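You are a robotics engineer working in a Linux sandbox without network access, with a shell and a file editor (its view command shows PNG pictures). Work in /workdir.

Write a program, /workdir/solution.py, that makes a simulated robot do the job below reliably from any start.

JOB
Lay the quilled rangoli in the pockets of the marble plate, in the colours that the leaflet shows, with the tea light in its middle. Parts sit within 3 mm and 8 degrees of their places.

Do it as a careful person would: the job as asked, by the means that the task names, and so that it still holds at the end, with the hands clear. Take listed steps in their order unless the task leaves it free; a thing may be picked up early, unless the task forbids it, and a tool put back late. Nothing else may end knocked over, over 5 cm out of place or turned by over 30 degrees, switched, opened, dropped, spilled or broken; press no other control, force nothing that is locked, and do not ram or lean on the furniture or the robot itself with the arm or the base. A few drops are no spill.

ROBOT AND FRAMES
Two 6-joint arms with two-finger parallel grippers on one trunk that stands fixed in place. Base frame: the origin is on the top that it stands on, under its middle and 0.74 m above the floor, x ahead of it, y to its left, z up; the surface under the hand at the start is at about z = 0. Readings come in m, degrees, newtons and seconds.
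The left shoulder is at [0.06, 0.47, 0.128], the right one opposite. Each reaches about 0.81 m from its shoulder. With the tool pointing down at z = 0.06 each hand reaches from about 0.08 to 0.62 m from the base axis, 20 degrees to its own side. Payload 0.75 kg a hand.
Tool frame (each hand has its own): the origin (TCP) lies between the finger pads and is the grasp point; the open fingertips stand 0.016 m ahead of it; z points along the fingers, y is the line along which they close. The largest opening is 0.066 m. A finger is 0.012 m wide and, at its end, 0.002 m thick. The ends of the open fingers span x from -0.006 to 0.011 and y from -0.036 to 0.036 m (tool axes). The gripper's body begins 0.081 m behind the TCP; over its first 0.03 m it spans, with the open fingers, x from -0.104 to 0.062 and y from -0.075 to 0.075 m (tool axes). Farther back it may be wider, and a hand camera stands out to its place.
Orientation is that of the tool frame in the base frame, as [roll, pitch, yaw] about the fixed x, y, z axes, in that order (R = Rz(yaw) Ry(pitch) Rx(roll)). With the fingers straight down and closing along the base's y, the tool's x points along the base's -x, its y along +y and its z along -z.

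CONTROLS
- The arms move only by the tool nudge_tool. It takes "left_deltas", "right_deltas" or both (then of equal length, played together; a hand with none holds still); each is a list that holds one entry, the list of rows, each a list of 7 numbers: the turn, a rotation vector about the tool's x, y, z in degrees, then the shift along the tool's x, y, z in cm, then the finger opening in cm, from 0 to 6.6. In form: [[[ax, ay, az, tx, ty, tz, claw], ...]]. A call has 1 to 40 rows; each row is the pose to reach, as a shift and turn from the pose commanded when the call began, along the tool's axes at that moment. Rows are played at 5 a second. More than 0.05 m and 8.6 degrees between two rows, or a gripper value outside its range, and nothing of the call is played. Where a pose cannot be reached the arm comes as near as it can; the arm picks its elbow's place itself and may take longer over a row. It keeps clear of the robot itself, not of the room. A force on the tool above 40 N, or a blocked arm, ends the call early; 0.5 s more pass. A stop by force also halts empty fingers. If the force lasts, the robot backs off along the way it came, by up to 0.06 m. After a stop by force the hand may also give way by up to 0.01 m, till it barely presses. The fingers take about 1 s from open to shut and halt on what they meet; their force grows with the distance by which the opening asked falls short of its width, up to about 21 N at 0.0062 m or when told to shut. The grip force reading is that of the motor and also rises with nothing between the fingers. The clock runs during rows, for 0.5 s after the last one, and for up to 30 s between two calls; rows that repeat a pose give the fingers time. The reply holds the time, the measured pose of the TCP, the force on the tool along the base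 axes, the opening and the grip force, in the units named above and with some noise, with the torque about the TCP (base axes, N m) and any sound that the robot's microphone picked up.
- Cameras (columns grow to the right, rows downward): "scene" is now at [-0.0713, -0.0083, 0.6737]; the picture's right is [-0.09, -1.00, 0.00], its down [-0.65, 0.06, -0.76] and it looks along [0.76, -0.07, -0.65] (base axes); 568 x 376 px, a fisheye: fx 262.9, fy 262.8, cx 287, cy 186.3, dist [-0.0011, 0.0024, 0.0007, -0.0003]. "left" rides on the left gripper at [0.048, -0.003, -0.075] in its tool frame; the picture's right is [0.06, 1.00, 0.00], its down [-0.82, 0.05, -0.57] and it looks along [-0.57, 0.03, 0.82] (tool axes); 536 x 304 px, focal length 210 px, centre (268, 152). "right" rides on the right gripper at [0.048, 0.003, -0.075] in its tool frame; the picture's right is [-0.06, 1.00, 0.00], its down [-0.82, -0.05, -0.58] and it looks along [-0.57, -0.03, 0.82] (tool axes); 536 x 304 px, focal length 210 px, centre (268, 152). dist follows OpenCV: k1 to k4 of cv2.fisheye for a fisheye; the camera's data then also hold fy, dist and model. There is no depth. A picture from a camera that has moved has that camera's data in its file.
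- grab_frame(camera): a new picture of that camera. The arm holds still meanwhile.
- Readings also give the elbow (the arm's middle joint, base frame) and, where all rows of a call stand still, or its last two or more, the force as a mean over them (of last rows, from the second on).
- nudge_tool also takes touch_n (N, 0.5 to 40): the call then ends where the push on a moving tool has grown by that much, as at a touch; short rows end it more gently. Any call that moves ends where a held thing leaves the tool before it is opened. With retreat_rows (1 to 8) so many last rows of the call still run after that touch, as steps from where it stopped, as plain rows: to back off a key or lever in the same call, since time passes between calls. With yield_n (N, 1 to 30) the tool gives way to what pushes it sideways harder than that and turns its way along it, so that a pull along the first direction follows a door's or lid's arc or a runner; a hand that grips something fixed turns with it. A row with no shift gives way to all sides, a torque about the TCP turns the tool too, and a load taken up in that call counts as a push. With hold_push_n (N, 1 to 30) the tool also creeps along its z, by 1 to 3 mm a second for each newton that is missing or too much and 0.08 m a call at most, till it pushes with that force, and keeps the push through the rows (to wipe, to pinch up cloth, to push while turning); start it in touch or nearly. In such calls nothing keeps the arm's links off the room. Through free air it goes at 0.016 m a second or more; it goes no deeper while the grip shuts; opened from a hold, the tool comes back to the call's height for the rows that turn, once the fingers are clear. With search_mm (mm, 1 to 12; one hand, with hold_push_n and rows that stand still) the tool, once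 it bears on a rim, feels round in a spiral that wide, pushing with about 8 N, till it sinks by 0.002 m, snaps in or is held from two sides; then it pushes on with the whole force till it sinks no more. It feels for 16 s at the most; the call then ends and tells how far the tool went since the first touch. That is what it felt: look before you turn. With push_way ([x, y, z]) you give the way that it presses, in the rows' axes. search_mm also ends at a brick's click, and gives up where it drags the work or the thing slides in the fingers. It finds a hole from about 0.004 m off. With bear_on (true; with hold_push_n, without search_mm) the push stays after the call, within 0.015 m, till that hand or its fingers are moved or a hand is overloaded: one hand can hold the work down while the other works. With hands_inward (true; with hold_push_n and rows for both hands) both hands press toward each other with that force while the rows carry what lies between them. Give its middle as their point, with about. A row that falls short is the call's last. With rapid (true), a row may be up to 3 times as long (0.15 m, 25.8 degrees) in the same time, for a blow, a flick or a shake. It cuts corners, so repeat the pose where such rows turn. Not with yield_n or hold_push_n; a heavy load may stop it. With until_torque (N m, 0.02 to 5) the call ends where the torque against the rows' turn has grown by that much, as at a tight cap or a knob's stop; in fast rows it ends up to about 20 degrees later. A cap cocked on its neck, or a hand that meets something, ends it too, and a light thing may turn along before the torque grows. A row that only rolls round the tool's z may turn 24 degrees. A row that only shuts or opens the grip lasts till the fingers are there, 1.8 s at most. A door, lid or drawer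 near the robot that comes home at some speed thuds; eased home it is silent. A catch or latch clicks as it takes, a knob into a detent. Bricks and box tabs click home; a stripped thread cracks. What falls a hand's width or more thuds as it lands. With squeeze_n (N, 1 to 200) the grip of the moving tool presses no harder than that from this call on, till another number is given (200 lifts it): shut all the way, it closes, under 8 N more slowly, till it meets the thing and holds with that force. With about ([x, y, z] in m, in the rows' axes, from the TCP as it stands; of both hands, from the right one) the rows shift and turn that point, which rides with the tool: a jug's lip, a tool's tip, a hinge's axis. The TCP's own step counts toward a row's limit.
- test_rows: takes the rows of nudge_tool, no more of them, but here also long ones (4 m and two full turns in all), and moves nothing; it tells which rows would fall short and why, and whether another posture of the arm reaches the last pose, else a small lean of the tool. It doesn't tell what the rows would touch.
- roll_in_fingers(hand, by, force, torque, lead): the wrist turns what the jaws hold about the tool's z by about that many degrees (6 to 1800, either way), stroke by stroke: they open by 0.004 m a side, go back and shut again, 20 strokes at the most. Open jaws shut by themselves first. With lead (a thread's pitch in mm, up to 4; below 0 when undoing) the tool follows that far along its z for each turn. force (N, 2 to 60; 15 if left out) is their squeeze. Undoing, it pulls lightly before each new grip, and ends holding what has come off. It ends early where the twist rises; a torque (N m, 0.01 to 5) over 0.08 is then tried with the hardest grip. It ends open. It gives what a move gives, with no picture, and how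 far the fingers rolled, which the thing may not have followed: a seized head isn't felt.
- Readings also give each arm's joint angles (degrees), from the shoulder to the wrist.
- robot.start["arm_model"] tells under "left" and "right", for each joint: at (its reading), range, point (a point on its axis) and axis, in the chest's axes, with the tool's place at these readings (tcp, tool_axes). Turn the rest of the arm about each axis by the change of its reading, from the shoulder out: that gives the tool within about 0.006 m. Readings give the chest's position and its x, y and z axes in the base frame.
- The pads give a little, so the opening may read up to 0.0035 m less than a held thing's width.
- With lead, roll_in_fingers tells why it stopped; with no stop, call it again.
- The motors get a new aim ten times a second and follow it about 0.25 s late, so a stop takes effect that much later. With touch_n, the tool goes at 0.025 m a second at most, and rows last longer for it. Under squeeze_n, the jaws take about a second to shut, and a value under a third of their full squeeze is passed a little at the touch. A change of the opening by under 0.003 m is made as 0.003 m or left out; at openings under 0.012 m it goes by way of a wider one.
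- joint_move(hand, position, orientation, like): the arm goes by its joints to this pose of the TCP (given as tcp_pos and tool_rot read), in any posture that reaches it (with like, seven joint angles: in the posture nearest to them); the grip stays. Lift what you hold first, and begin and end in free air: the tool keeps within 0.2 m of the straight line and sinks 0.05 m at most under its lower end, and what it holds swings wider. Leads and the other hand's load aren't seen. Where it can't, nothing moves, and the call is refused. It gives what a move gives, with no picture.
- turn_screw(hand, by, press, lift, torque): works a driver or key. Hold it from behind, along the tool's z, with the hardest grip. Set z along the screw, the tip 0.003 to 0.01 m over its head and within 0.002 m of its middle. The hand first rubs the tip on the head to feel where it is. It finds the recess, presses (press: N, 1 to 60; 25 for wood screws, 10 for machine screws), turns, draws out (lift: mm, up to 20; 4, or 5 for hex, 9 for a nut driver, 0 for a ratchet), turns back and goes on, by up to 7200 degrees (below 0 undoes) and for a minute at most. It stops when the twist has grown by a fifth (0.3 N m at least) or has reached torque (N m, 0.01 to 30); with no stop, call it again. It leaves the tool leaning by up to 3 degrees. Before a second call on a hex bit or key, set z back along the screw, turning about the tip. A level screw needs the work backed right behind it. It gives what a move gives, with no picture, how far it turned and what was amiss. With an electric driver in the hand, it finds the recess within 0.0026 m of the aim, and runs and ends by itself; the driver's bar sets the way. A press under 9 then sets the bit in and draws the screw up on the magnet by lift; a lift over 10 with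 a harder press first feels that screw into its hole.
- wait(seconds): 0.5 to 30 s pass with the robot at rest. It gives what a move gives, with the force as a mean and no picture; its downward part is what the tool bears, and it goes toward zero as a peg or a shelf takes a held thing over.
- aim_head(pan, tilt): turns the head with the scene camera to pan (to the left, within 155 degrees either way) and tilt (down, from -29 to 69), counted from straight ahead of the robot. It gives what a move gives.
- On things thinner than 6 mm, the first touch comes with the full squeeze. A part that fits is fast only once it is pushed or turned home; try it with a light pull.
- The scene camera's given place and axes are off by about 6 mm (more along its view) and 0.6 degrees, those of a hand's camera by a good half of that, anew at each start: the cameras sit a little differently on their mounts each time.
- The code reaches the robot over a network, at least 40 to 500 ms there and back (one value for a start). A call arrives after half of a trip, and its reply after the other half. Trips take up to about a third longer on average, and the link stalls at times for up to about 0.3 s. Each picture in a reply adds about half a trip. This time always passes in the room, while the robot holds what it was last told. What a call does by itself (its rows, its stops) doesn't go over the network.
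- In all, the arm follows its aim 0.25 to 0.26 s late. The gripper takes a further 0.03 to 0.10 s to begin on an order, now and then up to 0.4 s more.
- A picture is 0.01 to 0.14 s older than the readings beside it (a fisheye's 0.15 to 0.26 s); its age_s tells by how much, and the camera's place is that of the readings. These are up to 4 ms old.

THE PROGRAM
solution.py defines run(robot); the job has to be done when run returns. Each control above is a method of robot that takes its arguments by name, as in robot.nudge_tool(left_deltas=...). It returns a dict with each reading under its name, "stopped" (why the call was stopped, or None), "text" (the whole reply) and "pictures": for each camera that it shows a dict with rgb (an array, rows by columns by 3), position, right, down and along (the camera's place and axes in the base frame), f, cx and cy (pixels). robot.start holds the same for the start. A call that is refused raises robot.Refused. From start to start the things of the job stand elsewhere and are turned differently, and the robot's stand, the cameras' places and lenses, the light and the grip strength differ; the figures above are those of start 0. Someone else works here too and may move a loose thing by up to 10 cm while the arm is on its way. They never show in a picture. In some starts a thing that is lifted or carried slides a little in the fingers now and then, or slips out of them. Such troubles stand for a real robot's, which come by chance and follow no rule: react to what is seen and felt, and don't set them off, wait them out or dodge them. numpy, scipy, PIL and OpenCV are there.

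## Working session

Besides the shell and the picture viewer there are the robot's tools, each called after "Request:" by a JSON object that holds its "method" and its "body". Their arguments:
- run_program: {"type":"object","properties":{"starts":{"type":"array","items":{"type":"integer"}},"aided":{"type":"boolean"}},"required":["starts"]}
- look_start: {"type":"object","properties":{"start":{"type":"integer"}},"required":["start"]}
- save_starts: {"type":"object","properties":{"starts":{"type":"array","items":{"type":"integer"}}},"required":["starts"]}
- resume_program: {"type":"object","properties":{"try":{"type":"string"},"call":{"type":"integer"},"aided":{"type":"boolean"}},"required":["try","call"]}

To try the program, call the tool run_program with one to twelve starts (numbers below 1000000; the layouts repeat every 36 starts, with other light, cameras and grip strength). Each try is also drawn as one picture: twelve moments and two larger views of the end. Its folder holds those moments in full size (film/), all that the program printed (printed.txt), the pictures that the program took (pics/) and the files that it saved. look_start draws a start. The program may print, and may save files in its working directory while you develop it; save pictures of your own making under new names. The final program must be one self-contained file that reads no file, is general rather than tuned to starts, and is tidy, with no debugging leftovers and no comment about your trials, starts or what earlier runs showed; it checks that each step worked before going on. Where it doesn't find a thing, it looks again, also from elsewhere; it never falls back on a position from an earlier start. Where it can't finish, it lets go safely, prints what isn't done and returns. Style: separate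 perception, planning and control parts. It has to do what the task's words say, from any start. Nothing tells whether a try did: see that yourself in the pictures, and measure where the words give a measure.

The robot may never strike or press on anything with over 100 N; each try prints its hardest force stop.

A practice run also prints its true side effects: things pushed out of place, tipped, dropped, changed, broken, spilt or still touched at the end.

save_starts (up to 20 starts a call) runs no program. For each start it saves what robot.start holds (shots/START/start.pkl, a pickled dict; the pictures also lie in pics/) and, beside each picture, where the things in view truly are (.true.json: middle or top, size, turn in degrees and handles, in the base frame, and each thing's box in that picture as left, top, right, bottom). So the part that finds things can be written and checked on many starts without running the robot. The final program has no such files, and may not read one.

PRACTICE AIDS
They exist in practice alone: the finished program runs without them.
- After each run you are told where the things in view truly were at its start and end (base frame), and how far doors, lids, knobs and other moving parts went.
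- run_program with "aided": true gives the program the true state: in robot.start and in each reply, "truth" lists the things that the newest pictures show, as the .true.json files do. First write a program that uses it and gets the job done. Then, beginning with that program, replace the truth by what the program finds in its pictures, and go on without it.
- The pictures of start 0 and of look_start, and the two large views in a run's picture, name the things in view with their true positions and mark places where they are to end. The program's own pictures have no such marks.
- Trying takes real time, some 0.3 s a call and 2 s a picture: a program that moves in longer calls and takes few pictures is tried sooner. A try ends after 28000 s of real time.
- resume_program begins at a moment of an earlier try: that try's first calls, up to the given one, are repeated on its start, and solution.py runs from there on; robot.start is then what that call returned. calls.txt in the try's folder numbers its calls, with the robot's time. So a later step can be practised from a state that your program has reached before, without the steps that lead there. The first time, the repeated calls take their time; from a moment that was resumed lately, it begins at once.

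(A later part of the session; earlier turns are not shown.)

```bash
cd /workdir && cat src/3_arm.py && cat src/4_planning.py
```

```text
# ----------------------------------------------------------------------- the arm's model

JOINTS = [0, 1, 3, 4, 5, 6]        # the third of the seven readings has no joint behind it


def read_pose(reply, hand):
    roll, pitch, yaw = np.array(reply[hand + "_tool_rot"]) * DEG
    return (frame(reply[hand + "_tcp_pos"], (0, 0, yaw))
            @ frame(turn=(0, pitch, 0)) @ frame(turn=(roll, 0, 0)))


def screws(axes, points, pose):
    """How a pose moves, along its own axes, per turn about each of the given lines."""
    shifts = np.cross(axes, pose[:3, 3] - points)
    return np.hstack([shifts @ pose[:3, :3], axes @ pose[:3, :3]]).T


class Chain:
    """Kinematics of one arm, with the errors of its joint readings and its camera's mount."""

    def __init__(self, start, hand):
        model, chest = start["arm_model"][hand], np.array(start["chest position"])
        self.home = np.array(model["at"])[JOINTS] * DEG
        self.limits = np.array(model["range"])[JOINTS] * DEG
        self.points = np.array(model["point"])[JOINTS] + chest
        self.axes = np.array(model["axis"])[JOINTS]
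        self.axes /= norm(self.axes, axis=1, keepdims=True)
        self.tool = frame(model["tcp"] + chest)
        u, _, v = np.linalg.svd(np.array(model["tool_axes"]).T)
        self.tool[:3, :3] = u @ v
        self.shoulder = self.points[1]
        self.wrist = apply(inv(self.tool), self.points[4])
        self.mount = inv(read_pose(start, hand)) @ camera_pose(start["pictures"][hand])
        self.errors = np.zeros(12)

    def lines(self, joints):
        """The tool's pose, and the axis and a point of each joint."""
        turn, shift, axes, points = np.eye(3), np.zeros(3), [], []
        for axis, point, angle in zip(self.axes, self.points, joints - self.home):
            axes.append(turn @ axis)
            points.append(turn @ point + shift)
            turn = turn @ cv2.Rodrigues(axis * angle)[0]
            shift = points[-1] - turn @ point
        moved = np.eye(4)
        moved[:3, :3], moved[:3, 3] = turn, shift
        return moved @ self.tool, np.array(axes), np.array(points)

    def pose(self, joints):
        return self.lines(joints)[0]

    def stretch(self, pose):
        """Distance from the shoulder to the wrist."""
        return norm(apply(pose, self.wrist) - self.shoulder)

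    def solve(self, pose, near=None):
        """Joint angles for a pose, next to the given ones or else with the least wrist roll."""
        if near is None:
            joints = self.home.copy()
            wanted, now = (apply(p, self.wrist) - self.shoulder for p in (pose, self.tool))
            joints[0] += self.axes[0, 2] * wrap(np.arctan2(*wanted[1::-1]) - np.arctan2(*now[1::-1]))
            joints[5] += np.sign(self.axes[5, 2]) * (yaw_of(pose) - yaw_of(self.pose(joints)))
        else:
            joints = near.copy()
        for _ in range(25):
            reached, axes, points = self.lines(joints)
            step = np.linalg.solve(screws(axes, points, reached), twist(inv(reached) @ pose))
            joints += step / max(1, abs(step).max() / 0.4)
            if abs(step).max() < 1e-3:
                break
        return wrap(joints) if near is None else joints

    def true_joints(self, readings):
        return readings + self.errors[:6]

    def camera(self, readings):
        mount = self.mount @ frame(self.errors[6:9], self.errors[9:])
        return self.pose(self.true_joints(readings)) @ mount

    def sensitivity(self, readings, thing):
        """How a thing seems to move, along its own axes, per unit of each of the errors."""
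        _, axes, points = self.lines(self.true_joints(readings))
        camera = self.camera(readings)
        turns = screws(camera[:3, :3].T, camera[:3, 3], thing)
        return -np.hstack([screws(axes, points, thing), np.vstack([turns[3:], 0 * turns[3:]]), turns])


# One view of the plate: the arm, its joint readings, the plate's pose in the camera's frame.
Sighting = namedtuple("Sighting", "chain readings plate information")
ERROR_SPREAD = np.r_[[2.5 * DEG] * 6, 3 * MM, 3 * MM, 7 * MM, [0.4 * DEG] * 3]
MODEL_NOISE = spread(0.25 * MM, 0.3 * MM, 0.08 * DEG, 0.08 * DEG)


def calibrate(chains, sightings, first_guess):
    """Fit the errors of both arms to their sightings; gives the plate's pose and the worst miss."""
    prior = np.r_[ERROR_SPREAD, ERROR_SPREAD, 12 * MM, 12 * MM, 2 * DEG] ** -2.0
    state = np.r_[chains[0].errors, chains[1].errors, 0, 0, 0]
    for robust in [0] * 4 + [1] * 4:
        plate = first_guess @ level(state[24], state[25], 0, state[26])
        normal, pull, worst = np.diag(prior), -prior * state, 0.0
        for sighting in sightings:
            first = 12 * chains.index(sighting.chain)
            rows = np.zeros((6, 27))
            rows[:, first:first + 12] = sighting.chain.sensitivity(sighting.readings, plate)
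            rows[[0, 1, 5], [24, 25, 26]] = 1
            miss = twist(inv(plate) @ sighting.chain.camera(sighting.readings) @ sighting.plate)
            weight = inv(inv(sighting.information) + MODEL_NOISE)
            weight /= 1 + robust * miss @ weight @ miss / 50
            normal += rows.T @ weight @ rows
            pull += rows.T @ weight @ miss
            worst = max(worst, norm(miss[:2]))
        state += np.linalg.solve(normal, pull)
        chains[0].errors, chains[1].errors = state[:12].copy(), state[12:24].copy()
    return plate, worst


# ------------------------------------------------------------------------------ planning

DOWN = np.diag([-1.0, 1.0, -1.0, 1.0])      # fingers down, the camera on the robot's side
PADS = np.array([3, 0, 12]) * MM            # the point of the tool that grips
TIPS = np.array([3, 0, 16]) * MM
MAX_STRETCH = 0.592
CLEARANCE = 12 * MM
CARRY = 60 * MM                             # height of a carried part's underside
LEANS = np.array([0, 8, -8, 15, -15, 21, -21, 27, -27]) * DEG
OPEN = 66 * MM
FINGER_ROOM = 8.5 * MM                      # what a finger needs beside a part
WALL_BEHIND, WALL_BESIDE = 0.22, 0.81       # room for the hands, from the leaflet's foot


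def hand_points():
    """Points on the hand: fingers, their carriers, rail, camera, bracket and wrist."""
    boxes = [((-6, 11), 36, (16, 16)), ((-6, 24), 48, (-20, -20)), ((-10, 38), 62, (-52, -52)),
             ((-35, 35), 75, (-70, -112)), ((40, 66), 28, (-62, -115)),
             ((-104, -40), 28, (-81, -81)), ((-130, -40), 28, (-120, -165)),
             ((-45, 45), 45, (-160, -240))]
    return np.array([(x, y, z) for xs, half, zs in boxes for x in np.linspace(*xs, 3)
                     for y in np.linspace(-half, half, 5) for z in set(zs)]) * MM


HAND = hand_points()


def tool_at(point, yaw, lean, tool_point=PADS):
    """The tool pose that puts a point of the tool at a place; it leans about its closing line."""
    return level(*point, yaw) @ DOWN @ frame(turn=(0, lean, 0)) @ frame(-np.asarray(tool_point))


def span(shape, turn):
    """The middle and the width of a shape between fingers that are turned so on it."""
    closing = np.array([-np.sin(turn), np.cos(turn), 0])
    extent = shape.outline.points @ closing
    return closing * (extent.max() + extent.min()) / 2, np.ptp(extent)


def grip_on(pose, shape, turn, lean):
    """The tool pose that grips a part; at a turn of 0 the fingers close across its width."""
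    point = span(shape, turn)[0] + [0, 0, shape.grip + 5 * MM * abs(np.sin(lean))]
    return tool_at(apply(pose, point), yaw_of(pose) + turn, lean)


def raised(pose, height):
    return level(z=height) @ pose


def turns_for(shape, pocket=None):
    """The ways round in which the hand can hold a part, loose or in its pocket."""
    if shape.period:
        return np.array([0, np.pi])
    if pocket is not None and shape is COIL:
        return np.array([0, 25, -25, 180, 155, -155]) * DEG
    return np.arange(0, 360, 30) * DEG


def room_beside(part, turn):
    """The free width beside a loose part, where the fingers go down at this turn."""
    if part.crowd is None:
        return np.inf
    middle, width = span(KINDS[part.kind].shape, turn)
    along, across, _ = apply(inv(part.pose @ level(*middle, turn)), part.crowd).T
    return abs(across[abs(along) < 9 * MM]).min(initial=np.inf) - width / 2


def way_out(part):
    """The short shift that takes a part farthest from what crowds it."""
    points = apply(part.pose, KINDS[part.kind].shape.outline.points[::4])[:, None, :2]

    def gap(shift):
        return sum(norm(points + share * shift - part.crowd[::3, :2], axis=2).min() for share in (0.5, 1))

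    angles = np.arange(0, 360, 20) * DEG
    return level(*max(16 * MM * np.c_[np.cos(angles), np.sin(angles)], key=gap))


# How a part gets from one pose to another: the hand's turn on it at either end and its lean.
Move = namedtuple("Move", "cost hand pick_turn place_turn lean")


class Planner:
    """Knows what the arms can reach and what they have to keep clear of."""

    def __init__(self, chains):
        self.chains = chains
        self.leaflet = level(1.0), 0.0          # out of reach, until it has been seen
        self.known = {}

    def set_leaflet(self, leaflet):
        self.leaflet, self.known = leaflet, {}

    def clearance(self, tool):
        points = apply(tool, HAND)
        foot, half_width = self.leaflet
        x, y, z = apply(inv(foot), points).T
        front = z * np.sin(LEAFLET_LEAN) - x * np.cos(LEAFLET_LEAN)
        leaflet = np.max([front, abs(y) - half_width, z - LEAFLET_HEIGHT], axis=0)
        neck = norm(points[:, :2], axis=1) - 0.05
        wide = apply(tool, HAND * [1, 1.55, 1])          # as wide as the robot itself takes it
        shoulders = np.hypot(wide[:, 0] - 0.06, abs(wide[:, 1]) - 0.47) - 0.06
        table = points[HAND[:, 2] < -0.05, 2] - 0.03
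        walls = np.minimum(WALL_BEHIND - x, WALL_BESIDE - abs(points[:, 1] - foot[1, 3]))
        return np.concatenate([leaflet, neck, shoulders, table, walls]).min()

    def in_work_area(self, point):
        """Whether a part may lie at this point: on the table, and not behind the leaflet."""
        foot, half_width = self.leaflet
        x, y, _ = apply(inv(foot), point)
        return point[0] > 0.03 and abs(y) < 0.74 and x < (0.14 if abs(y) > half_width else 0)

    def pose_cost(self, hand, tool):
        """How awkward a pose is; infinite if it is out of reach or too near to something."""
        chain = self.chains[hand]
        stretch = chain.stretch(tool)
        gap = self.clearance(tool) if stretch < MAX_STRETCH else 0
        if gap < CLEARANCE:
            return np.inf
        joints = chain.solve(tool)
        margin = np.minimum(joints - chain.limits[:, 0], chain.limits[:, 1] - joints).min()
        if margin < 12 * DEG:
            return np.inf
        return (max(0, (stretch - 0.55) / 0.025) ** 2 + max(0, (0.035 - gap) / 0.012) ** 2
                + max(0, (35 * DEG - margin) / (15 * DEG)) ** 2 + 0.15 * joints[5] ** 2)

    def grip_cost(self, hand, pose, shape, turn, lean):
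        key = (hand, id(shape), *np.round([*pose[:3, 3], yaw_of(pose), turn, lean], 4))
            tool = grip_on(pose, shape, turn, lean)
            reachable = self.chains[hand].stretch(raised(tool, 25 * MM)) < MAX_STRETCH
            self.known[key] = self.pose_cost(hand, tool) if reachable else np.inf

    def move(self, part, goal, pocket=None, lengthwise=False):
        """The easiest way for one hand to take a part to the goal; its cost may be infinite."""
        shape, quarter = KINDS[part.kind].shape, lengthwise * np.pi / 2
        best = Move(np.inf, None, 0, 0, 0)
        picks = [(turn, np.interp(room_beside(part, turn) - FINGER_ROOM, (0, MM, 6 * MM), (8, 2, 0)))
                 for turn in turns_for(shape) + quarter]
        for hand in self.chains:
            for lean in LEANS:
                lean_cost = (lean / (11 * DEG)) ** 2
                if lean_cost >= best.cost:
                    break
                places = [(self.grip_cost(hand, goal, shape, turn, lean), turn)
                          for turn in turns_for(shape, pocket) + quarter]
                if min(places)[0] == np.inf:
                    continue
                for turn, cramped in picks:
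                    pick_cost = self.grip_cost(hand, part.pose, shape, turn, lean) + cramped
                    for place_cost, place_turn in places:
                        cost = lean_cost + pick_cost + place_cost
                        if cost < best.cost and (shape is not PETAL or turn == place_turn):
                            best = Move(cost, hand, turn, place_turn, lean)
        return best

    def assign(self, parts, pockets, plate):
        """The part, pocket and move to begin with, out of the best pairing of them all."""
        moves = [[self.move(part, plate @ pocket.seat, pocket) for pocket in pockets]
                 for part in parts]
        count = min(len(parts), len(pockets))
        pairings = ([*zip(range(count), order)] for order in permutations(range(len(pockets)), count))
        pairs = min(pairings, key=lambda pairs: sum(min(moves[i][j].cost, 25) for i, j in pairs))
        i, j = min(pairs, key=lambda pair: (moves[pair[0]][pair[1]].hand or "~",
                                            moves[pair[0]][pair[1]].cost))
        return parts[i], pockets[j], moves[i][j]

    def relay(self, part, pocket, plate, spots):
        """A free spot and the move to it, from which a hand can take the part to its pocket."""
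        best, goal = Move(np.inf, None, 0, 0, 0), None
        yaws = np.arange(0, KINDS[part.kind].shape.period or 1, 60 * DEG)
        for lengthwise in (False, True):
            for spot, yaw in product(spots, yaws):
                between = Part(part.kind, level(*spot, 0, yaw), part.score)
                first = self.move(part, between.pose, lengthwise=lengthwise)
                if first.cost < best.cost:
                    cost = first.cost + self.move(between, plate @ pocket.seat, pocket).cost
                    if cost < best.cost:
                        best, goal = first._replace(cost=cost), between.pose
            if best.hand:
                break
        return goal, best

    def parking(self, hand):
        return tool_at((0.27, self.chains[hand].shoulder[1] * 0.95, 0.22), 0, 0)

    def within_reach(self, hand, tool, margin=CLEARANCE):
        """The pose, drawn toward the parking place and turned as far as need be."""
        way = self.parking(hand)[:2, 3] - tool[:2, 3]
        for shift in np.arange(0, norm(way), 8 * MM):
            for turn in np.array([0, 15, -15]) * DEG:
                pose = level(*(way / norm(way) * shift)) @ tool
                pose[:3, :3] = level(yaw=turn)[:3, :3] @ pose[:3, :3]
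                if self.pose_cost(hand, pose) < np.inf and self.clearance(pose) > margin:
                    return pose
        return self.parking(hand)

    def viewpoint(self, hand, target, distance, yaw, lean, margin=30 * MM):
        """A pose from which the hand's camera sees the target just over the fingertips."""
        ahead = np.array([0.048, 0, -0.075]) + distance * np.array([-0.276, 0, 0.961])
        return self.within_reach(hand, tool_at(target, yaw, lean, ahead), margin)

    def route(self, hand, joints, goal):
        """Joint angles that lead to the goal without coming near to anything."""
        chain = self.chains[hand]
        start, end = chain.pose(joints), chain.solve(goal)
        floor = min(start[2, 3], goal[2, 3]) - 8 * MM
        needed = min(25 * MM, self.clearance(start), self.clearance(goal)) - 3 * MM

        def margin(path):
            poses = [chain.pose(q) for a, b in zip([joints] + path, path)
                     for q in np.linspace(a, b, int(abs(b - a).max() / (8 * DEG)) + 6)]
            return min(min(self.clearance(pose) - needed, pose[2, 3] - floor) for pose in poses)

        def detours():
            yield [end]
            hub = np.array([0.27, 0.5 * chain.shoulder[1], max(start[2, 3], goal[2, 3]) + 0.02])
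            for share in (0.15, 0.3, 0.6, 1):
                first, second = (frame(share * (hub - pose[:3, 3])) @ pose for pose in (start, goal))
                yield [chain.solve(first, joints), chain.solve(second, end), end]

        tried = []
        for path in detours():
            tried.append((margin(path), path))
            if tried[-1][0] >= 0:
                break
        return max(tried, key=lambda entry: entry[0])[1]
```

```bash
cd /workdir && cat src/5_control.py && sed -n 1,300p src/6_job.py
```

```text
# ------------------------------------------------------------------------------- control

ROW_SHIFT, ROW_TURN, MAX_ROWS = 28 * MM, 8 * DEG, 36
STILL = 3                  # rows after which the hand has come to rest
SQUEEZE = 17.0             # newtons


class Interrupted(Exception):
    """A move ended early: the hand met something or lost what it held."""


class Arm:
    """Moves one arm to true poses in spite of its joints' offsets and friction."""

    def __init__(self, robot, hand, chain):
        self.robot, self.hand, self.chain = robot, hand, chain
        self.white = np.ones(3)
        self.claw = OPEN
        self.take_readings(robot.start)
        self.aim = chain.solve(frame(robot.start[hand + "_tcp_pos"]) @ DOWN, self.readings)
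        self.sag = self.readings - self.aim

    def take_readings(self, reply):
        near = np.array(reply[self.hand + "_joint angles"])[JOINTS] * DEG
        self.readings = self.chain.solve(read_pose(reply, self.hand), near)
        self.opening = reply[self.hand + "_grip_width"]

    @property
    def joints(self):
        return self.chain.true_joints(self.readings)

    @property
    def pose(self):
        return self.chain.pose(self.joints)

    def load(self, joints):
        """How far beyond a middling reach the hand is; the shoulder sags and sticks with it."""
        return norm(self.chain.pose(joints)[:2, 3] - self.chain.shoulder[:2]) - 0.33

    def slack(self, joints):
        """Somewhat less than how far each joint trails its aim."""
        return np.array([0.06, 0.48 + 1.4 * max(self.load(joints), -0.1), 0.2, 0.06, 0.08, 0.08]) * DEG

    def follow(self, path, rest=0, touching=False):
        """Pass through these true joint angles, leading each joint by its slack.

        In free air, what the joints then trail by tells how far they sag.
        """
        before, joints = self.readings, self.joints
        way = np.clip((self.aim - self.readings + self.sag) / self.slack(joints), -1, 1)
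        load, aims = self.load(joints), [self.aim]
        for goal in path:
            way = np.where(abs(goal - joints) > 0.03 * DEG, np.sign(goal - joints), way)
            sag = self.sag + [0, 4 * DEG * (self.load(goal) - load), 0, 0, 0, 0]
            lead = way * self.slack(goal) - sag
            aims += self.rows_between(aims[-1], goal - self.chain.errors[:6] + lead)
            joints = goal
        self.play(aims[1:] + [aims[-1]] * rest)
        if not touching:
            lag, slack = self.readings - self.aim, self.slack(self.joints)
            self.sag = np.where(way * (self.readings - before) > 0.5 * DEG, lag + way * slack,
                                np.clip(sag, lag - slack, lag + slack))

    def rows_between(self, start, end):
        """Aims from start to end in steps that a row allows, slowing toward the end."""
        count = 1
        while True:
            shares = np.linspace(0, 1, count + 1)
            aims = start + (shares + 0.5 * shares ** 2 * (1 - shares))[:, None] * (end - start)
            poses = [self.chain.pose(aim) for aim in aims]
            steps = np.array([twist(inv(a) @ b) for a, b in zip(poses, poses[1:])])
            excess = max(norm(steps[:, :3], axis=1).max() / ROW_SHIFT,
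                         norm(steps[:, 3:], axis=1).max() / ROW_TURN)
            if excess <= 1:
                return list(aims[1:])
            count = int(count * excess) + 1

    def play(self, aims, **options):
        while aims:
            origin, rows = inv(self.chain.pose(self.aim)), []
            for aim in aims[:MAX_ROWS]:
                step = twist(origin @ self.chain.pose(aim))
                if norm(step[3:]) > 160 * DEG:
                    break
                rows.append([*(step[3:] / DEG).tolist(), *(step[:3] * 100).tolist(), round(self.claw * 100, 3)])
            reply = self.robot.nudge_tool(**{self.hand + "_deltas": [rows]}, **options)
            self.take_readings(reply)
            self.aim, aims = aims[len(rows) - 1], aims[len(rows):]
            if reply["stopped"]:
                self.aim = self.readings
                raise Interrupted(reply["stopped"])

    def trace(self, poses, rest=0, touching=False):
        """Pass through poses that lie close together."""
        path = [self.joints]
        for pose in poses:
            path.append(self.chain.solve(pose, path[-1]))
        self.follow(path[1:], rest, touching)

    def line(self, goal, rest=0, touching=False):
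        """Go straight to a pose."""
        step = twist(inv(self.pose) @ goal)
        count = int(max(norm(step[:3]) / 0.014, norm(step[3:]) / (6 * DEG))) + 1
        shares = np.arange(1, count + 1) / count
        self.trace([self.pose @ frame(s * step[:3], s * step[3:]) for s in shares], rest, touching)

    def settle(self, goal, across, up, tries=4):
        """Go to a pose and correct until the hand is near enough; False if it is held up."""
        for attempt in range(tries):
            self.line(goal, STILL)
            miss = self.pose[:3, 3] - goal[:3, 3]
            log('    settle', miss * 1000)  #D
            if attempt and miss[2] > up + 1.5 * MM:
                return False
            if norm(miss[:2]) < across and abs(miss[2]) < up:
                break
        return True

    def set_claw(self, opening):
        self.claw = min(opening, OPEN)
        self.play([self.aim], squeeze_n=SQUEEZE)

    @property
    def holding(self):
        """Whether the fingers are shut on something."""
        return self.claw == 0 and self.opening > 8 * MM

    def anchor(self):
        """In free air, command an absolute pose, so that the aim is known exactly again."""
        pose = self.chain.pose(self.aim)
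        turn = pose[:3, :3]
        angles = np.array([np.arctan2(turn[2, 1], turn[2, 2]), -np.arcsin(turn[2, 0]), yaw_of(pose)])
        try:
            self.take_readings(self.robot.joint_move(
                hand=self.hand, position=pose[:3, 3].tolist(), orientation=(angles / DEG).tolist(),
                like=np.insert(self.aim / DEG, 2, 0).tolist()))
        except self.robot.Refused:
            return
        self.sag = self.readings - self.aim

    def look(self):
        """A view from the hand's camera; the hand has to be at rest."""
        picture = self.robot.grab_frame(camera=self.hand)["pictures"][self.hand]
        view = View(picture, self.chain.camera(self.readings), self.white)
        view.hide_fingers(self.pose, self.opening)
        VIEWS.append(view)  #D
        return view


# ------------------------------------------------------------------------------- the job

class Failure(Exception):
    """The job cannot go on."""


ROUGH = spread(8 * MM, 10 * MM, 3 * DEG, 3 * DEG)
WIDE_SEARCH = (10, 7, 5, 3, 2, 1.5, 1.5)
# Views of the plate for calibrating: distance, turn from the arm's direction, lean.
CALIBRATION_VIEWS = [(0.27, 0, 0), (0.24, 85, 15), (0.17, 40, -15), (0.17, -40, 20), (0.22, -90, -10)]
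# Spots of the table's left half to look at for parts; those of the right half mirror them.
NEAR_SPOTS = [(0.26, 0.54), (0.44, 0.44), (0.34, 0.36), (0.22, 0.3), (0.16, 0.14)]
FAR_SPOTS = [(0.13, 0.04), (0.28, 0.04), (0.42, 0.15), (0.5, 0.36), (0.38, 0.64), (0.16, 0.64)]
RELAY_SPOTS = [(x, y) for y in (0, 0.06, -0.06, 0.12, -0.12, 0.18, -0.18) for x in (0.17, 0.125)]


class Bench:
    """Both arms and what their cameras and the head's have found out about the table."""

    def __init__(self, robot):
        self.robot = robot
        self.chains = {hand: Chain(robot.start, hand) for hand in ("left", "right")}
        self.arms = {hand: Arm(robot, hand, chain) for hand, chain in self.chains.items()}
        self.planner = Planner(self.chains)
        self.busy = None           # the arm that is not parked
        self.plate = None
        self.filled = []           # pockets that hold their part
        self.loose = []            # parts seen lying about
        self.mistaken = []         # sightings that were no part on a closer look

    def travel(self, arm, goal, rest=0):
        """Move through the air, after the other arm has made way."""
        if self.busy not in (None, arm):
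            self.park()
        self.busy = arm
        arm.follow(self.planner.route(arm.hand, arm.joints, goal), rest)

    def rise(self, arm, height=CARRY):
        """Take the hand straight up until its fingertips are that high."""
        way = height + 6 * MM - apply(arm.pose, TIPS)[2]
        if way > 3 * MM:
            arm.line(self.planner.within_reach(arm.hand, raised(arm.pose, way)))

    def park(self):
        if self.busy:
            self.travel(self.busy, self.planner.parking(self.busy.hand))
        self.busy = None

    def arm_for(self, spot):
        """The arm on the spot's side; near the middle, the one that is out already."""
        if self.busy and abs(spot[1]) < 0.08:
            return self.busy
        return self.arms["left" if spot[1] > 0 else "right"]

    def hide_filled(self, view):
        for pocket in self.filled:
            view.hide_part(pocket.kind, self.plate @ pocket.seat)

    def overview(self, with_leaflet=False):
        """The head camera's view, with the arms out of the way, and the plate in it."""
        self.park()
        for pan, tilt in ((0, 55), (0, 45), (20, 60), (-20, 60)):
            self.robot.aim_head(pan=pan, tilt=tilt)
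            self.robot.wait(seconds=0.5)
            picture = self.robot.grab_frame(camera="scene")["pictures"]["scene"]
            view = View(picture, camera_pose(picture))
            VIEWS.append(view)  #D
            score, plate = match_plate(view, (0.3, 0), 0.24)
            log('overview', score, twist(plate) * U)  #D
            if score > 0.45:
                view.balance(marble_colour(view, plate))
                if not with_leaflet or find_leaflet(view, plate):
                    return view, plate
        raise Failure("the plate or the leaflet is not to be seen")

    def sight_plate(self, arm, near):
        """Look, and find the plate without trusting the arm's readings much."""
        view = arm.look()
        _, rough = match_plate(view, near[:2, 3], 0.07)
        rough = level(*rough[:3, 3], yaw_of(near) + wrap(yaw_of(rough) - yaw_of(near), 60 * DEG))
        for pocket in self.filled:
            view.hide_part(pocket.kind, rough @ pocket.seat)
        fit = fit_plate(view, rough, ROUGH, self.filled, WIDE_SEARCH)
        log('sight', arm.hand, fit.count, fit.share, fit.swell, twist(inv(near) @ fit.pose) * U)  #D
        if fit.count < 60 or fit.share < 0.6:
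            return None
        if not self.filled:
            arm.white = marble_colour(view, fit.pose)
        return Sighting(arm.chain, arm.readings, inv(view.pose) @ fit.pose, fit.information)

    def plate_view(self, arm, plate, distance, turn, lean):
        way = plate[:3, 3] - arm.chain.shoulder
        return self.planner.viewpoint(arm.hand, plate[:3, 3], distance,
                                      np.arctan2(way[1], way[0]) + turn * DEG, lean * DEG, 45 * MM)

    def calibrate(self, guess):
        """Learn both arms' errors from views of the plate; tells whether these agreed."""
        chains, sightings, plate = list(self.chains.values()), [], guess
        for arm in self.arms.values():
            way = guess[:3, 3] - arm.chain.shoulder
            heading = np.arctan2(way[1], way[0])
            aside = guess[:3, 3] - way * [1, 1, 0] * (1 - 0.3 / norm(way[:2]))
            views = [self.plate_view(arm, guess, *view) for view in CALIBRATION_VIEWS]
            views += [tool_at(aside + [0, 0, 0.2], heading - 60 * DEG, 0),
                      tool_at(aside + [0, 0, 0.1], heading, 0)]
            for pose in views:
                self.travel(arm, self.planner.within_reach(arm.hand, pose, 30 * MM), STILL + 1)
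                sighting = self.sight_plate(arm, plate)
                if sighting:
                    sightings.append(sighting)
                    plate, worst = calibrate(chains, sightings, guess)
                    if worst > 3 * MM:
                        return False
            if sum(s.chain is arm.chain for s in sightings) < 4:
                return False
        log('calib', worst * 1000, twist(plate) * U, *[c.errors / ERROR_SPREAD for c in self.chains.values()])  #D
        self.plate = plate
        return True

    def prepare(self):
        """Park the arms, find plate and leaflet, and calibrate while the plate lies still."""
        for arm in self.arms.values():
            self.busy = arm
            arm.line(self.planner.parking(arm.hand))
            arm.anchor()
        self.busy = None
        view, seen = self.overview(with_leaflet=True)
        for _ in range(5):
            self.planner.set_leaflet(find_leaflet(view, seen))
            agreed, before = self.calibrate(seen), seen
            if not agreed:
                for chain in self.chains.values():
                    chain.errors = np.zeros(12)
            view, seen = self.overview(with_leaflet=True)
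            if agreed and apart(seen, before) < 7 * MM:
                view.pose = level(*(self.plate - seen)[:2, 3]) @ view.pose
                self.planner.set_leaflet(find_leaflet(view, self.plate) or self.planner.leaflet)
                return
        raise Failure("the arms cannot be calibrated on the plate")

    def see_plate(self, view):
        """The plate's pose as this close view shows it; None if it is not where it was."""
        self.hide_filled(view)
        fit = fit_plate(view, self.plate, 16 * MODEL_NOISE, self.filled, (8, 5, 3, 2, 1.5, 1.5))
        log('plate', fit.count, fit.share, fit.swell, twist(inv(self.plate) @ fit.pose) * U)  #D
        if fit.count < 15 or fit.share < 0.75:
            return None
        self.plate = level(*fit.pose[:2, 3], PLATE_TOP, yaw_of(fit.pose))
        return fit.pose

    def find_plate_again(self):
        """Find the plate after it was moved; the colours laid so far tell its turn."""
        view, seen = self.overview()
        turn = wrap(yaw_of(self.plate) - yaw_of(seen), 60 * DEG)
        nearest = level(*seen[:3, 3], yaw_of(self.plate) - turn)
        plate = max((nearest, nearest @ level(yaw=np.copysign(60 * DEG, turn))), key=lambda pose: round(
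            np.nansum([colour_share(view, p.kind, pose @ p.seat) for p in self.filled[1:]])))
        arm = self.arm_for(plate[:2, 3])
        for view in CALIBRATION_VIEWS:
            self.travel(arm, self.plate_view(arm, plate, *view), STILL)
            sighting = self.sight_plate(arm, plate)
            if sighting:
                plate = arm.chain.camera(sighting.readings) @ sighting.plate
                break
        self.plate = level(*plate[:2, 3], PLATE_TOP, yaw_of(plate))

    def review(self):
        """Look at the whole plate from two sides; a part that shows in neither is not laid."""
        arm, shares = self.arm_for(self.plate[:2, 3]), []
        arm.claw = OPEN
        for turn in (0, 60 * np.sign(arm.chain.shoulder[1])):
            for _ in range(2):
                self.travel(arm, self.plate_view(arm, self.plate, 0.27, turn, 12), STILL)
                view = arm.look()
                _, seen = match_plate(view, self.plate[:2, 3], 0.03)
                if apart(seen, self.plate) < 6 * MM:
                    break
                self.find_plate_again()
            shares.append([colour_share(view, p.kind, self.plate @ p.seat) for p in self.filled])
        log('REVIEW', np.array(shares).round(1).tolist())  #D
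        for pocket, share in zip(list(self.filled), np.fmax(*shares)):
            if share < 0.4:
                self.filled.remove(pocket)

    def note(self, part):
        """Keep a part in mind, in place of earlier sightings of it."""
        self.forget(part)
        self.loose.append(part)

    def forget(self, part):
        self.loose = [old for old in self.loose if not same_part(old, part)]

    def look_for_parts(self, arm, spot, turn=0.0):
        """Look down on a spot of the table; notes and gives the loose parts that are new."""
        arm.claw = OPEN
        self.travel(arm, self.planner.viewpoint(arm.hand, (*spot, 0), 0.3, turn, 16 * DEG), STILL)
        view, new = arm.look(), []
        self.hide_filled(view)
        view.hide(leaflet_corners(*self.planner.leaflet), 2)
        for kind in {pocket.kind for pocket in POCKETS if pocket not in self.filled}:
            for part in find_parts(view, kind):
                twins = [old for old in self.loose + self.mistaken if same_part(old, part)]
                if self.planner.in_work_area(part.pose[:3, 3]) and all(t.score < part.score for t in twins):
                    self.note(part)
                    new += [] if twins else [part]
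        log('looked', spot, *[f'{p.kind} {p.score:.2f}@{p.pose[0,3]:.3f},{p.pose[1,3]:.3f}' for p in new])  #D
        return new

    def survey(self, spots, turn=0.0, wanted=None):
        """Look at spots on both sides, or only until a new part of the wanted kind shows."""
        for arm in sorted(self.arms.values(), key=lambda arm: arm is not self.busy):
            side = np.sign(arm.chain.shoulder[1])
            for x, y in spots:
                new = self.look_for_parts(arm, (x, y * side), turn * side)
                if any(part.kind == wanted and part.score > LIKELY for part in new):
                    return

    def search_near(self, kind, pose):
        """Look for a part that was moved or fell, around the place where it last was."""
        arm = self.busy or self.arm_for(pose[:2, 3])
        for ahead in (0.04, 0.14, -0.06):
            new = self.look_for_parts(arm, (max(pose[0, 3] + ahead, 0.13), pose[1, 3]))
            if any(part.kind == kind and part.score > LIKELY for part in new):
                return

    def candidates(self, kind, count):
        """The loose parts of a kind to use next; one that lies on the plate has to go first."""
        def known(least):
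            parts = [part for part in self.loose if part.kind == kind and part.score > least]
            parts.sort(key=lambda part: -part.score)
            return [part for part in parts if on_plate(part.pose, self.plate)][:1] or parts[:count]

        for spots, turn in ((NEAR_SPOTS + FAR_SPOTS, 0), (NEAR_SPOTS + FAR_SPOTS, -70 * DEG)):
            if known(0):
                break
            self.survey(spots, turn, kind)
        return known(LIKELY) or known(0)[:1]

    def inspect(self, arm, part, covariance=None):
        """Find a loose part in a close view; gives it and its pose's covariance, or None twice."""
        view, shape = arm.look(), KINDS[part.kind].shape
        self.hide_filled(view)
        rough = match_part(view, part.kind, view.colour(part.kind), part.pose[:3, 3], 20 * MM)
        start = part.pose
        if covariance is None or apart(rough.pose, part.pose) > 4 * MM:
            laid = on_plate(rough.pose, self.plate)
            ground = PLATE_TOP - MM if laid else ground_under(view, rough)
            rough = match_part(view, part.kind, view.colour(part.kind),
                               np.r_[rough.pose[:2, 3], ground], 10 * MM)
            start = turned_like(rough.pose, part.pose, shape)
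            covariance = spread(4 * MM, (1.5 if laid else 0.4) * MM, 0.2 * DEG,
                                10 * DEG if shape.period else DEG)
        fit = fit_part(view, part.kind, start, covariance)
        log('inspect', part.kind, rough.score, fit.count, fit.share, fit.swell, twist(fit.pose) * U)  #D
        if rough.score < 0.65 or fit.share < 0.6:
            return None, None
        found = Part(part.kind, fit.pose, rough.score, face=face_of(view, part.kind, fit.pose))
        others = [(self.plate @ pocket.seat, pocket.kind) for pocket in self.filled]
        others += [(old.pose, old.kind) for old in self.loose if old.score > LIKELY]
        outlines = [apply(pose, KINDS[kind].shape.outline.points) for pose, kind in others
                    if 18 * MM < apart(pose, fit.pose) < 0.09]
        crowd = np.vstack([crowd_around(view, found), *outlines])
        drift = spread(0.15 * MM, 0.15 * MM, 0, 0.1 * DEG)
        return found._replace(crowd=crowd), inv(inv(covariance) + fit.information) + drift


LIKELY = 0.63              # a sighting with this score is a part almost for sure


def same_part(one, other):
    return one.kind == other.kind and apart(one.pose, other.pose) < 22 * MM


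# A part in the hand: as it lay before, its pose in the tool's frame, and the move under way.
Load = namedtuple("Load", "part held move")


class Job:
    """Takes the parts to their pockets one by one, and mends what goes wrong on the way."""

    def __init__(self, robot):
        self.bench = Bench(robot)
        self.planner = self.bench.planner
        self.load = None
        self.aims = dict.fromkeys(POCKETS, level())        # corrections, learnt from misses

    def close_in(self, arm, part, move):
        """Lower the open hand over a part in two looks; gives the part if the move still suits."""
        bench, shape, planned, covariance = self.bench, KINDS[part.kind].shape, part, None
        bench.forget(part)
        arm.claw = OPEN
        for height, go in ((CARRY, bench.travel), (18 * MM, Arm.line)):
            tool = grip_on(part.pose, shape, move.pick_turn, move.lean)
            go(arm, self.planner.within_reach(arm.hand, raised(tool, height)), STILL)
            part, covariance = bench.inspect(arm, part, covariance)
            if part is None:
                bench.rise(arm)
                if planned.score < LIKELY and height == CARRY:
```

```bash
cd /workdir && sed -n 300,620p src/6_job.py
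```

```text
                if planned.score < LIKELY and height == CARRY:
                    bench.mistaken.append(planned._replace(score=LIKELY))
                else:
                    bench.search_near(planned.kind, planned.pose)
                return None
            turned = wrap(yaw_of(part.pose) - yaw_of(planned.pose))
            cramped = planned.crowd is None and room_beside(part, move.pick_turn) < FINGER_ROOM + 2 * MM
            log('room', room_beside(part, move.pick_turn) * 1000)  #D
            if cramped or abs(turned) > 20 * DEG or apart(part.pose, planned.pose) > 15 * MM:
                bench.note(part)
                bench.rise(arm)
                return None
        return part

    def grip(self, arm, tool, width, gap):
        """Lower the fingers beside a part and shut them; tells whether they hold it squarely."""
        arm.claw = min(width + 2 * gap, OPEN)
        arm.settle(raised(tool, 12 * MM), gap / 4, 3 * MM, 3)
        if arm.settle(tool, 1.2 * MM, 0.7 * MM):
            arm.set_claw(0)
        log('grip', arm.opening * 1000, twist(inv(tool) @ arm.pose) * U)  #D
        return arm.holding and -3.5 * MM < arm.opening - width < 1.5 * MM

    def let_go(self, arm):
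        if arm.claw == 0:
            arm.set_claw(arm.opening + 13 * MM)
        self.load = None
        arm.line(raised(arm.pose, 16 * MM))

    def draw_clear(self, arm, part, move):
        """Pinch a part above the tray's rim and shift it to where the fingers have room."""
        shape = KINDS[part.kind].shape
        tool, (_, width) = grip_on(part.pose, shape, move.pick_turn, 0), span(shape, move.pick_turn)
        height = max(TRAY_RIM + MM - apply(tool, TIPS)[2], 0)
        for gap in np.array([6, 6, 3, 2.5]) * MM:
            if self.grip(arm, raised(tool, height), width, gap):
                shift, start = way_out(part), arm.pose
                arm.settle(raised(start, 4 * MM), 3 * MM, 1.5 * MM, 2)
                arm.line(raised(shift @ start, 4 * MM))
                arm.line(raised(shift @ start, MM), STILL)
                part = part._replace(pose=shift @ part.pose)
                self.let_go(arm)
                break
            height += 0.8 * MM * np.sign(arm.opening - width)
            self.let_go(arm)
        self.bench.note(part._replace(crowd=None))

    def pick(self, part, move):
        """Grip a loose part and lift it; tells whether it is in the hand."""
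        arm, shape = self.bench.arms[move.hand], KINDS[part.kind].shape
        part = self.close_in(arm, part, move)
        if part is None:
            return False
        room = room_beside(part, move.pick_turn)
        tool = grip_on(part.pose, shape, move.pick_turn, move.lean)
        gap = np.clip(room - 5.5 * MM, 3 * MM, 7 * MM)
        if room < FINGER_ROOM and not on_plate(part.pose, self.bench.plate):
            self.draw_clear(arm, part, move)
        elif self.grip(arm, tool, span(shape, move.pick_turn)[1], gap):
            held = inv(arm.pose) @ part.pose
            held[1, 3] -= apply(held, span(shape, move.pick_turn)[0])[1]      # the fingers centre it
            self.load = Load(part, held, move)
        else:
            self.let_go(arm)
            self.bench.note(part._replace(crowd=None))
        self.bench.rise(arm)
        if self.load and not arm.holding:
            raise Interrupted("the part has left the fingers")
        return self.load is not None

    def put_down(self, arm, goal, turn):
        """Set the part in the hand down on open ground."""
        part, held, move = self.load
        shape = KINDS[part.kind].shape
        tool = grip_on(goal, shape, turn, move.lean)
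        tool = raised(tool, goal[2, 3] - apply(tool @ held, corners(shape))[:, 2].min())
        self.bench.travel(arm, self.planner.within_reach(arm.hand, raised(tool, CARRY)))
        arm.settle(raised(tool, 6 * MM), 2 * MM, 2 * MM, 2)
        arm.line(raised(tool, -MM), STILL, touching=True)
        self.let_go(arm)
        self.bench.note(Part(part.kind, goal, part.score))
        self.bench.rise(arm)

    def put_back(self, arm):
        self.bench.rise(arm)
        self.put_down(arm, self.load.part.pose, self.load.move.pick_turn)

    def see_load(self, arm, view):
        """Find how the part sits in the fingers; tells whether it is still level."""
        part, held, _ = self.load
        shape, expected = KINDS[part.kind].shape, arm.pose @ held
        if not arm.holding:
            raise Interrupted("the part has left the fingers")
        found = None if shape is LIGHT else locate(view, part, expected, ANY_TILT)
        found = expected if found is None else found        # white on white does not show
        slide = top_shift(shape, expected, found)
        upright = tilt_of(slide) < 9 * DEG
        if upright:
            sunk = slide[2, 3] if abs(slide[2, 3]) > 2.5 * MM else 0
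            found = expected @ level(*slide[:2, 3], sunk, yaw_of(slide))
            closer = part.face and locate(view, part, found, SAME_TILT)
            found = found if closer is None else closer
        log('held', twist(inv(expected) @ found) * U, 'y', (inv(arm.pose) @ found)[1, 3] * 1000, 'w', arm.opening * 1000)  #D
        self.load = self.load._replace(held=inv(arm.pose) @ found)
        view.hide_part(part.kind, found)
        return upright

    def see_seat(self, view, pocket):
        """Where a view shows a pocket's floor; the tea light's is found from the holder."""
        hidden = view.hidden.copy()
        plate = self.bench.see_plate(view)
        view.hidden = hidden
        if plate is None or pocket.edge:
            return None if plate is None else plate @ pocket.seat
        seat = plate @ POCKETS[0].seat
        fit = fit_part(view, "holder", seat, spread(0.6 * MM, 0.1 * MM, 0.1 * DEG, 0.1 * DEG),
                       sunk=POCKET_DEPTH)
        log('holder', fit.count, fit.share, fit.swell, twist(inv(seat) @ fit.pose) * U)  #D
        return fit.pose @ inv(POCKETS[0].seat) @ pocket.seat

    def insert(self, arm, seat, depth):
        """Lower the part into its pocket, circling on the edge if need be; gives its height."""
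        tool = seat @ inv(self.load.held)

        def offset():
            return twist(inv(seat) @ arm.pose @ self.load.held)

        arm.line(raised(tool, depth + 7 * MM), STILL)
        log('  down', offset() * U)  #D
        for height in (3.5 * MM, 2 * MM, 1.5 * MM):
            arm.line(raised(tool, min(offset()[2], depth + height)), STILL)
            log('  trim', offset() * U)  #D
            if norm(offset()[:2]) < 0.4 * MM and offset()[2] < depth + 3 * MM:
                break
        middle = np.zeros(2)
        for radius in np.array([0, 0.5, 1, 1.4, 1.8, 2.4]) * MM:
            sunk = max(min(offset()[2], depth) - 5.5 * MM, -0.5 * MM) - min(radius, MM)
            angles = np.linspace(0, 2 * np.pi, 12, endpoint=False) if radius else []
            ring = [level(*(middle + radius * np.array([np.cos(a), np.sin(a)])), sunk,
                          1.5 * DEG * np.sin(2 * a)) for a in angles] + [level(*middle, sunk)]
            arm.trace([seat @ step @ inv(self.load.held) for step in ring], STILL, touching=True)
            log('  circle' if radius else '  press', offset() * U, middle * 1000)  #D
            if offset()[2] < 1.2 * MM:
                break
            middle = np.clip(middle - 0.7 * offset()[:2], -4 * MM, 4 * MM)
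        return offset()[2]

    def look_at_laid(self, arm, pocket):
        """Draw back from the part just laid and look at it aslant; gives the view and the seat."""
        bench = self.bench
        arm.claw = OPEN
        if pocket.kind == "tea light":
            bench.rise(arm, 65 * MM)
        back = level(*(35 * MM * arm.pose[:2, 0]), 12 * MM)
        arm.line(self.planner.within_reach(arm.hand, back @ arm.pose), STILL)
        view = arm.look()
        bench.filled.append(pocket)
        seat = self.see_seat(view, pocket)
        bench.filled.remove(pocket)
        return view, seat

    def release(self, arm, pocket):
        """Let go; the part counts as laid only if it is then seen to sit level in its pocket."""
        bench, (part, held, move) = self.bench, self.load
        shape, released = KINDS[part.kind].shape, arm.pose @ held
        self.let_go(arm)
        view, seat = self.look_at_laid(arm, pocket)
        if seat is None:
            bench.rise(arm)
            bench.find_plate_again()
            return bench.search_near(part.kind, bench.plate @ pocket.seat)
        found = locate(view, part, turned_like(seat, released, shape), ANY_TILT)
        if found is None:
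            log('CHECK unseen')  #D
            bench.note(Part(part.kind, released, 1.0))
            return bench.rise(arm)
        miss = top_shift(shape, turned_like(seat, found, shape), found)
        log('CHECK', part.kind, twist(miss) * U, 'dip', (level(yaw=-yaw_of(arm.pose)) @ found)[:2, 2] / DEG, 'tilt', tilt_of(miss) / DEG)  #D
        if tilt_of(miss) < 3.2 * DEG and norm(miss[:2, 3]) < 2.5 * MM and miss[2, 3] < 2.2 * MM:
            bench.filled.append(pocket)
        else:
            dip = (inv(seat) @ found)[:2, 2]
            self.aims[pocket] = self.aims[pocket] @ level(*(0.4 * MM * dip / norm(dip)))
            self.take_out(arm, Load(part, None, move), found)
        bench.rise(arm)

    def take_out(self, arm, load, pose):
        """Lift out a part that has caught on its pocket's edge, and put it back where it lay."""
        shape = KINDS[load.part.kind].shape
        tool = grip_on(pose, shape, load.move.pick_turn, load.move.lean)
        arm.line(self.planner.within_reach(arm.hand, raised(tool, 28 * MM)))
        if self.grip(arm, tool, span(shape, load.move.pick_turn)[1], 6 * MM):
            self.load = load._replace(held=inv(arm.pose) @ pose)
            self.put_back(arm)
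        else:
            self.let_go(arm)
            self.bench.note(Part(load.part.kind, pose, 1.0))

    def place(self, arm, pocket):
        """Lay the part in the hand in its pocket, or else put it back."""
        bench, move, shape = self.bench, self.load.move, KINDS[pocket.kind].shape
        tool = grip_on(bench.plate @ pocket.seat, shape, move.place_turn, move.lean)
        hover = raised(tool, pocket.depth + 17 * MM)
        bench.travel(arm, self.planner.within_reach(arm.hand, raised(hover, 30 * MM)))
        for good_enough in (2.5 * MM, 3.5 * MM):
            arm.line(hover, STILL)
            view = arm.look()
            if not self.see_load(arm, view):
                break
            seat = self.see_seat(view, pocket)
            if seat is None:
                self.put_back(arm)
                return bench.find_plate_again()
            seat = turned_like(seat @ self.aims[pocket], arm.pose @ self.load.held, shape)
            if self.insert(arm, seat, pocket.depth) < good_enough:
                return self.release(arm, pocket)
        log('PUTBACK')  #D
        self.put_back(arm)

    def transfer(self, parts, pockets):
        """Take one of the parts to one of the pockets, or to where a hand can take it on."""
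        bench = self.bench
        part, pocket, move = self.planner.assign(parts, pockets, bench.plate)
        stopover = None
        if move.hand is None:
            view, _ = bench.overview()
            spots = [spot for spot in RELAY_SPOTS if is_bare(view, spot, 36 * MM)]
            stopover, move = self.planner.relay(part, pocket, bench.plate, spots[:6])
        log('==', part.kind, part.pose[:3, 3] * 1000, 'pocket', POCKETS.index(pocket), move.hand, move.cost, move.lean / DEG, 'relay' * (stopover is not None))  #D
        if move.hand is None:
            bench.forget(part)
            bench.mistaken.append(part._replace(score=1.0))
        elif self.pick(part, move):
            if stopover is None:
                self.place(bench.arms[move.hand], pocket)
            else:
                self.put_down(bench.arms[move.hand], stopover, move.place_turn)

    def get_clear(self):
        """After an interrupted move: lift the hand away and set down what it still holds."""
        bench, arm = self.bench, self.bench.busy
        for _ in range(3):
            try:
                if self.load and not arm.holding:
                    self.load = None
                if not self.load and arm.claw == 0:
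                    arm.set_claw(arm.opening + 15 * MM)
                bench.rise(arm, CARRY + 15 * MM)
                arm.anchor()
                if self.load:
                    self.put_back(arm)
                return
            except Interrupted:
                continue
        raise Failure("the arm keeps being stopped")

    def persist(self, action, *arguments):
        """Do something, and anew after getting clear whenever one of its moves is stopped."""
        for _ in range(4):
            try:
                return action(*arguments)
            except Interrupted as stop:
                log('INTERRUPTED', stop, self.bench.busy.opening * 1000, self.bench.busy.pose[:3, 3] * 1000)  #D
                reason = stop
                self.get_clear()
        raise Failure(f"a move keeps being stopped ({reason})")

    def do_step(self, step):
        bench, kind = self.bench, step[0].kind
        for _ in range(8 + 5 * len(step)):
            pockets = [pocket for pocket in step if pocket not in bench.filled]
            parts = pockets and self.persist(bench.candidates, kind, len(pockets))
            if not parts:
                return
            try:
                self.transfer(parts, pockets)
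            except Interrupted as stop:
                log('INTERRUPTED', stop, self.bench.busy.opening * 1000, self.bench.busy.pose[:3, 3] * 1000)  #D
                where, known = bench.busy.pose, len(bench.loose)
                self.get_clear()
                if len(bench.loose) == known:
                    self.persist(bench.search_near, kind, where)

    def do(self):
        bench = self.bench
        self.persist(bench.prepare)
        self.persist(bench.survey, NEAR_SPOTS)
        for _ in range(3):
            for step in STEPS:
                if step[0].edge or POCKETS[0] in bench.filled:
                    self.do_step(step)
            self.persist(bench.review)
            if not self.undone():
                return
            bench.loose, bench.mistaken = [], []

    def undone(self):
        return [pocket.kind for pocket in POCKETS if pocket not in self.bench.filled]

    def finish(self):
        """Leave the hands empty and out of the way."""
        if self.bench.busy:
            self.get_clear()
            self.persist(self.bench.park)


def run(robot):
    job = Job(robot)
    for stage in (job.do, job.finish):
        try:
            stage()
        except (Failure, robot.Refused) as trouble:
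            print("Cannot go on:", trouble)
    print("Not laid: " + ", ".join(job.undone()) if job.undone() else "The rangoli is laid.")
```

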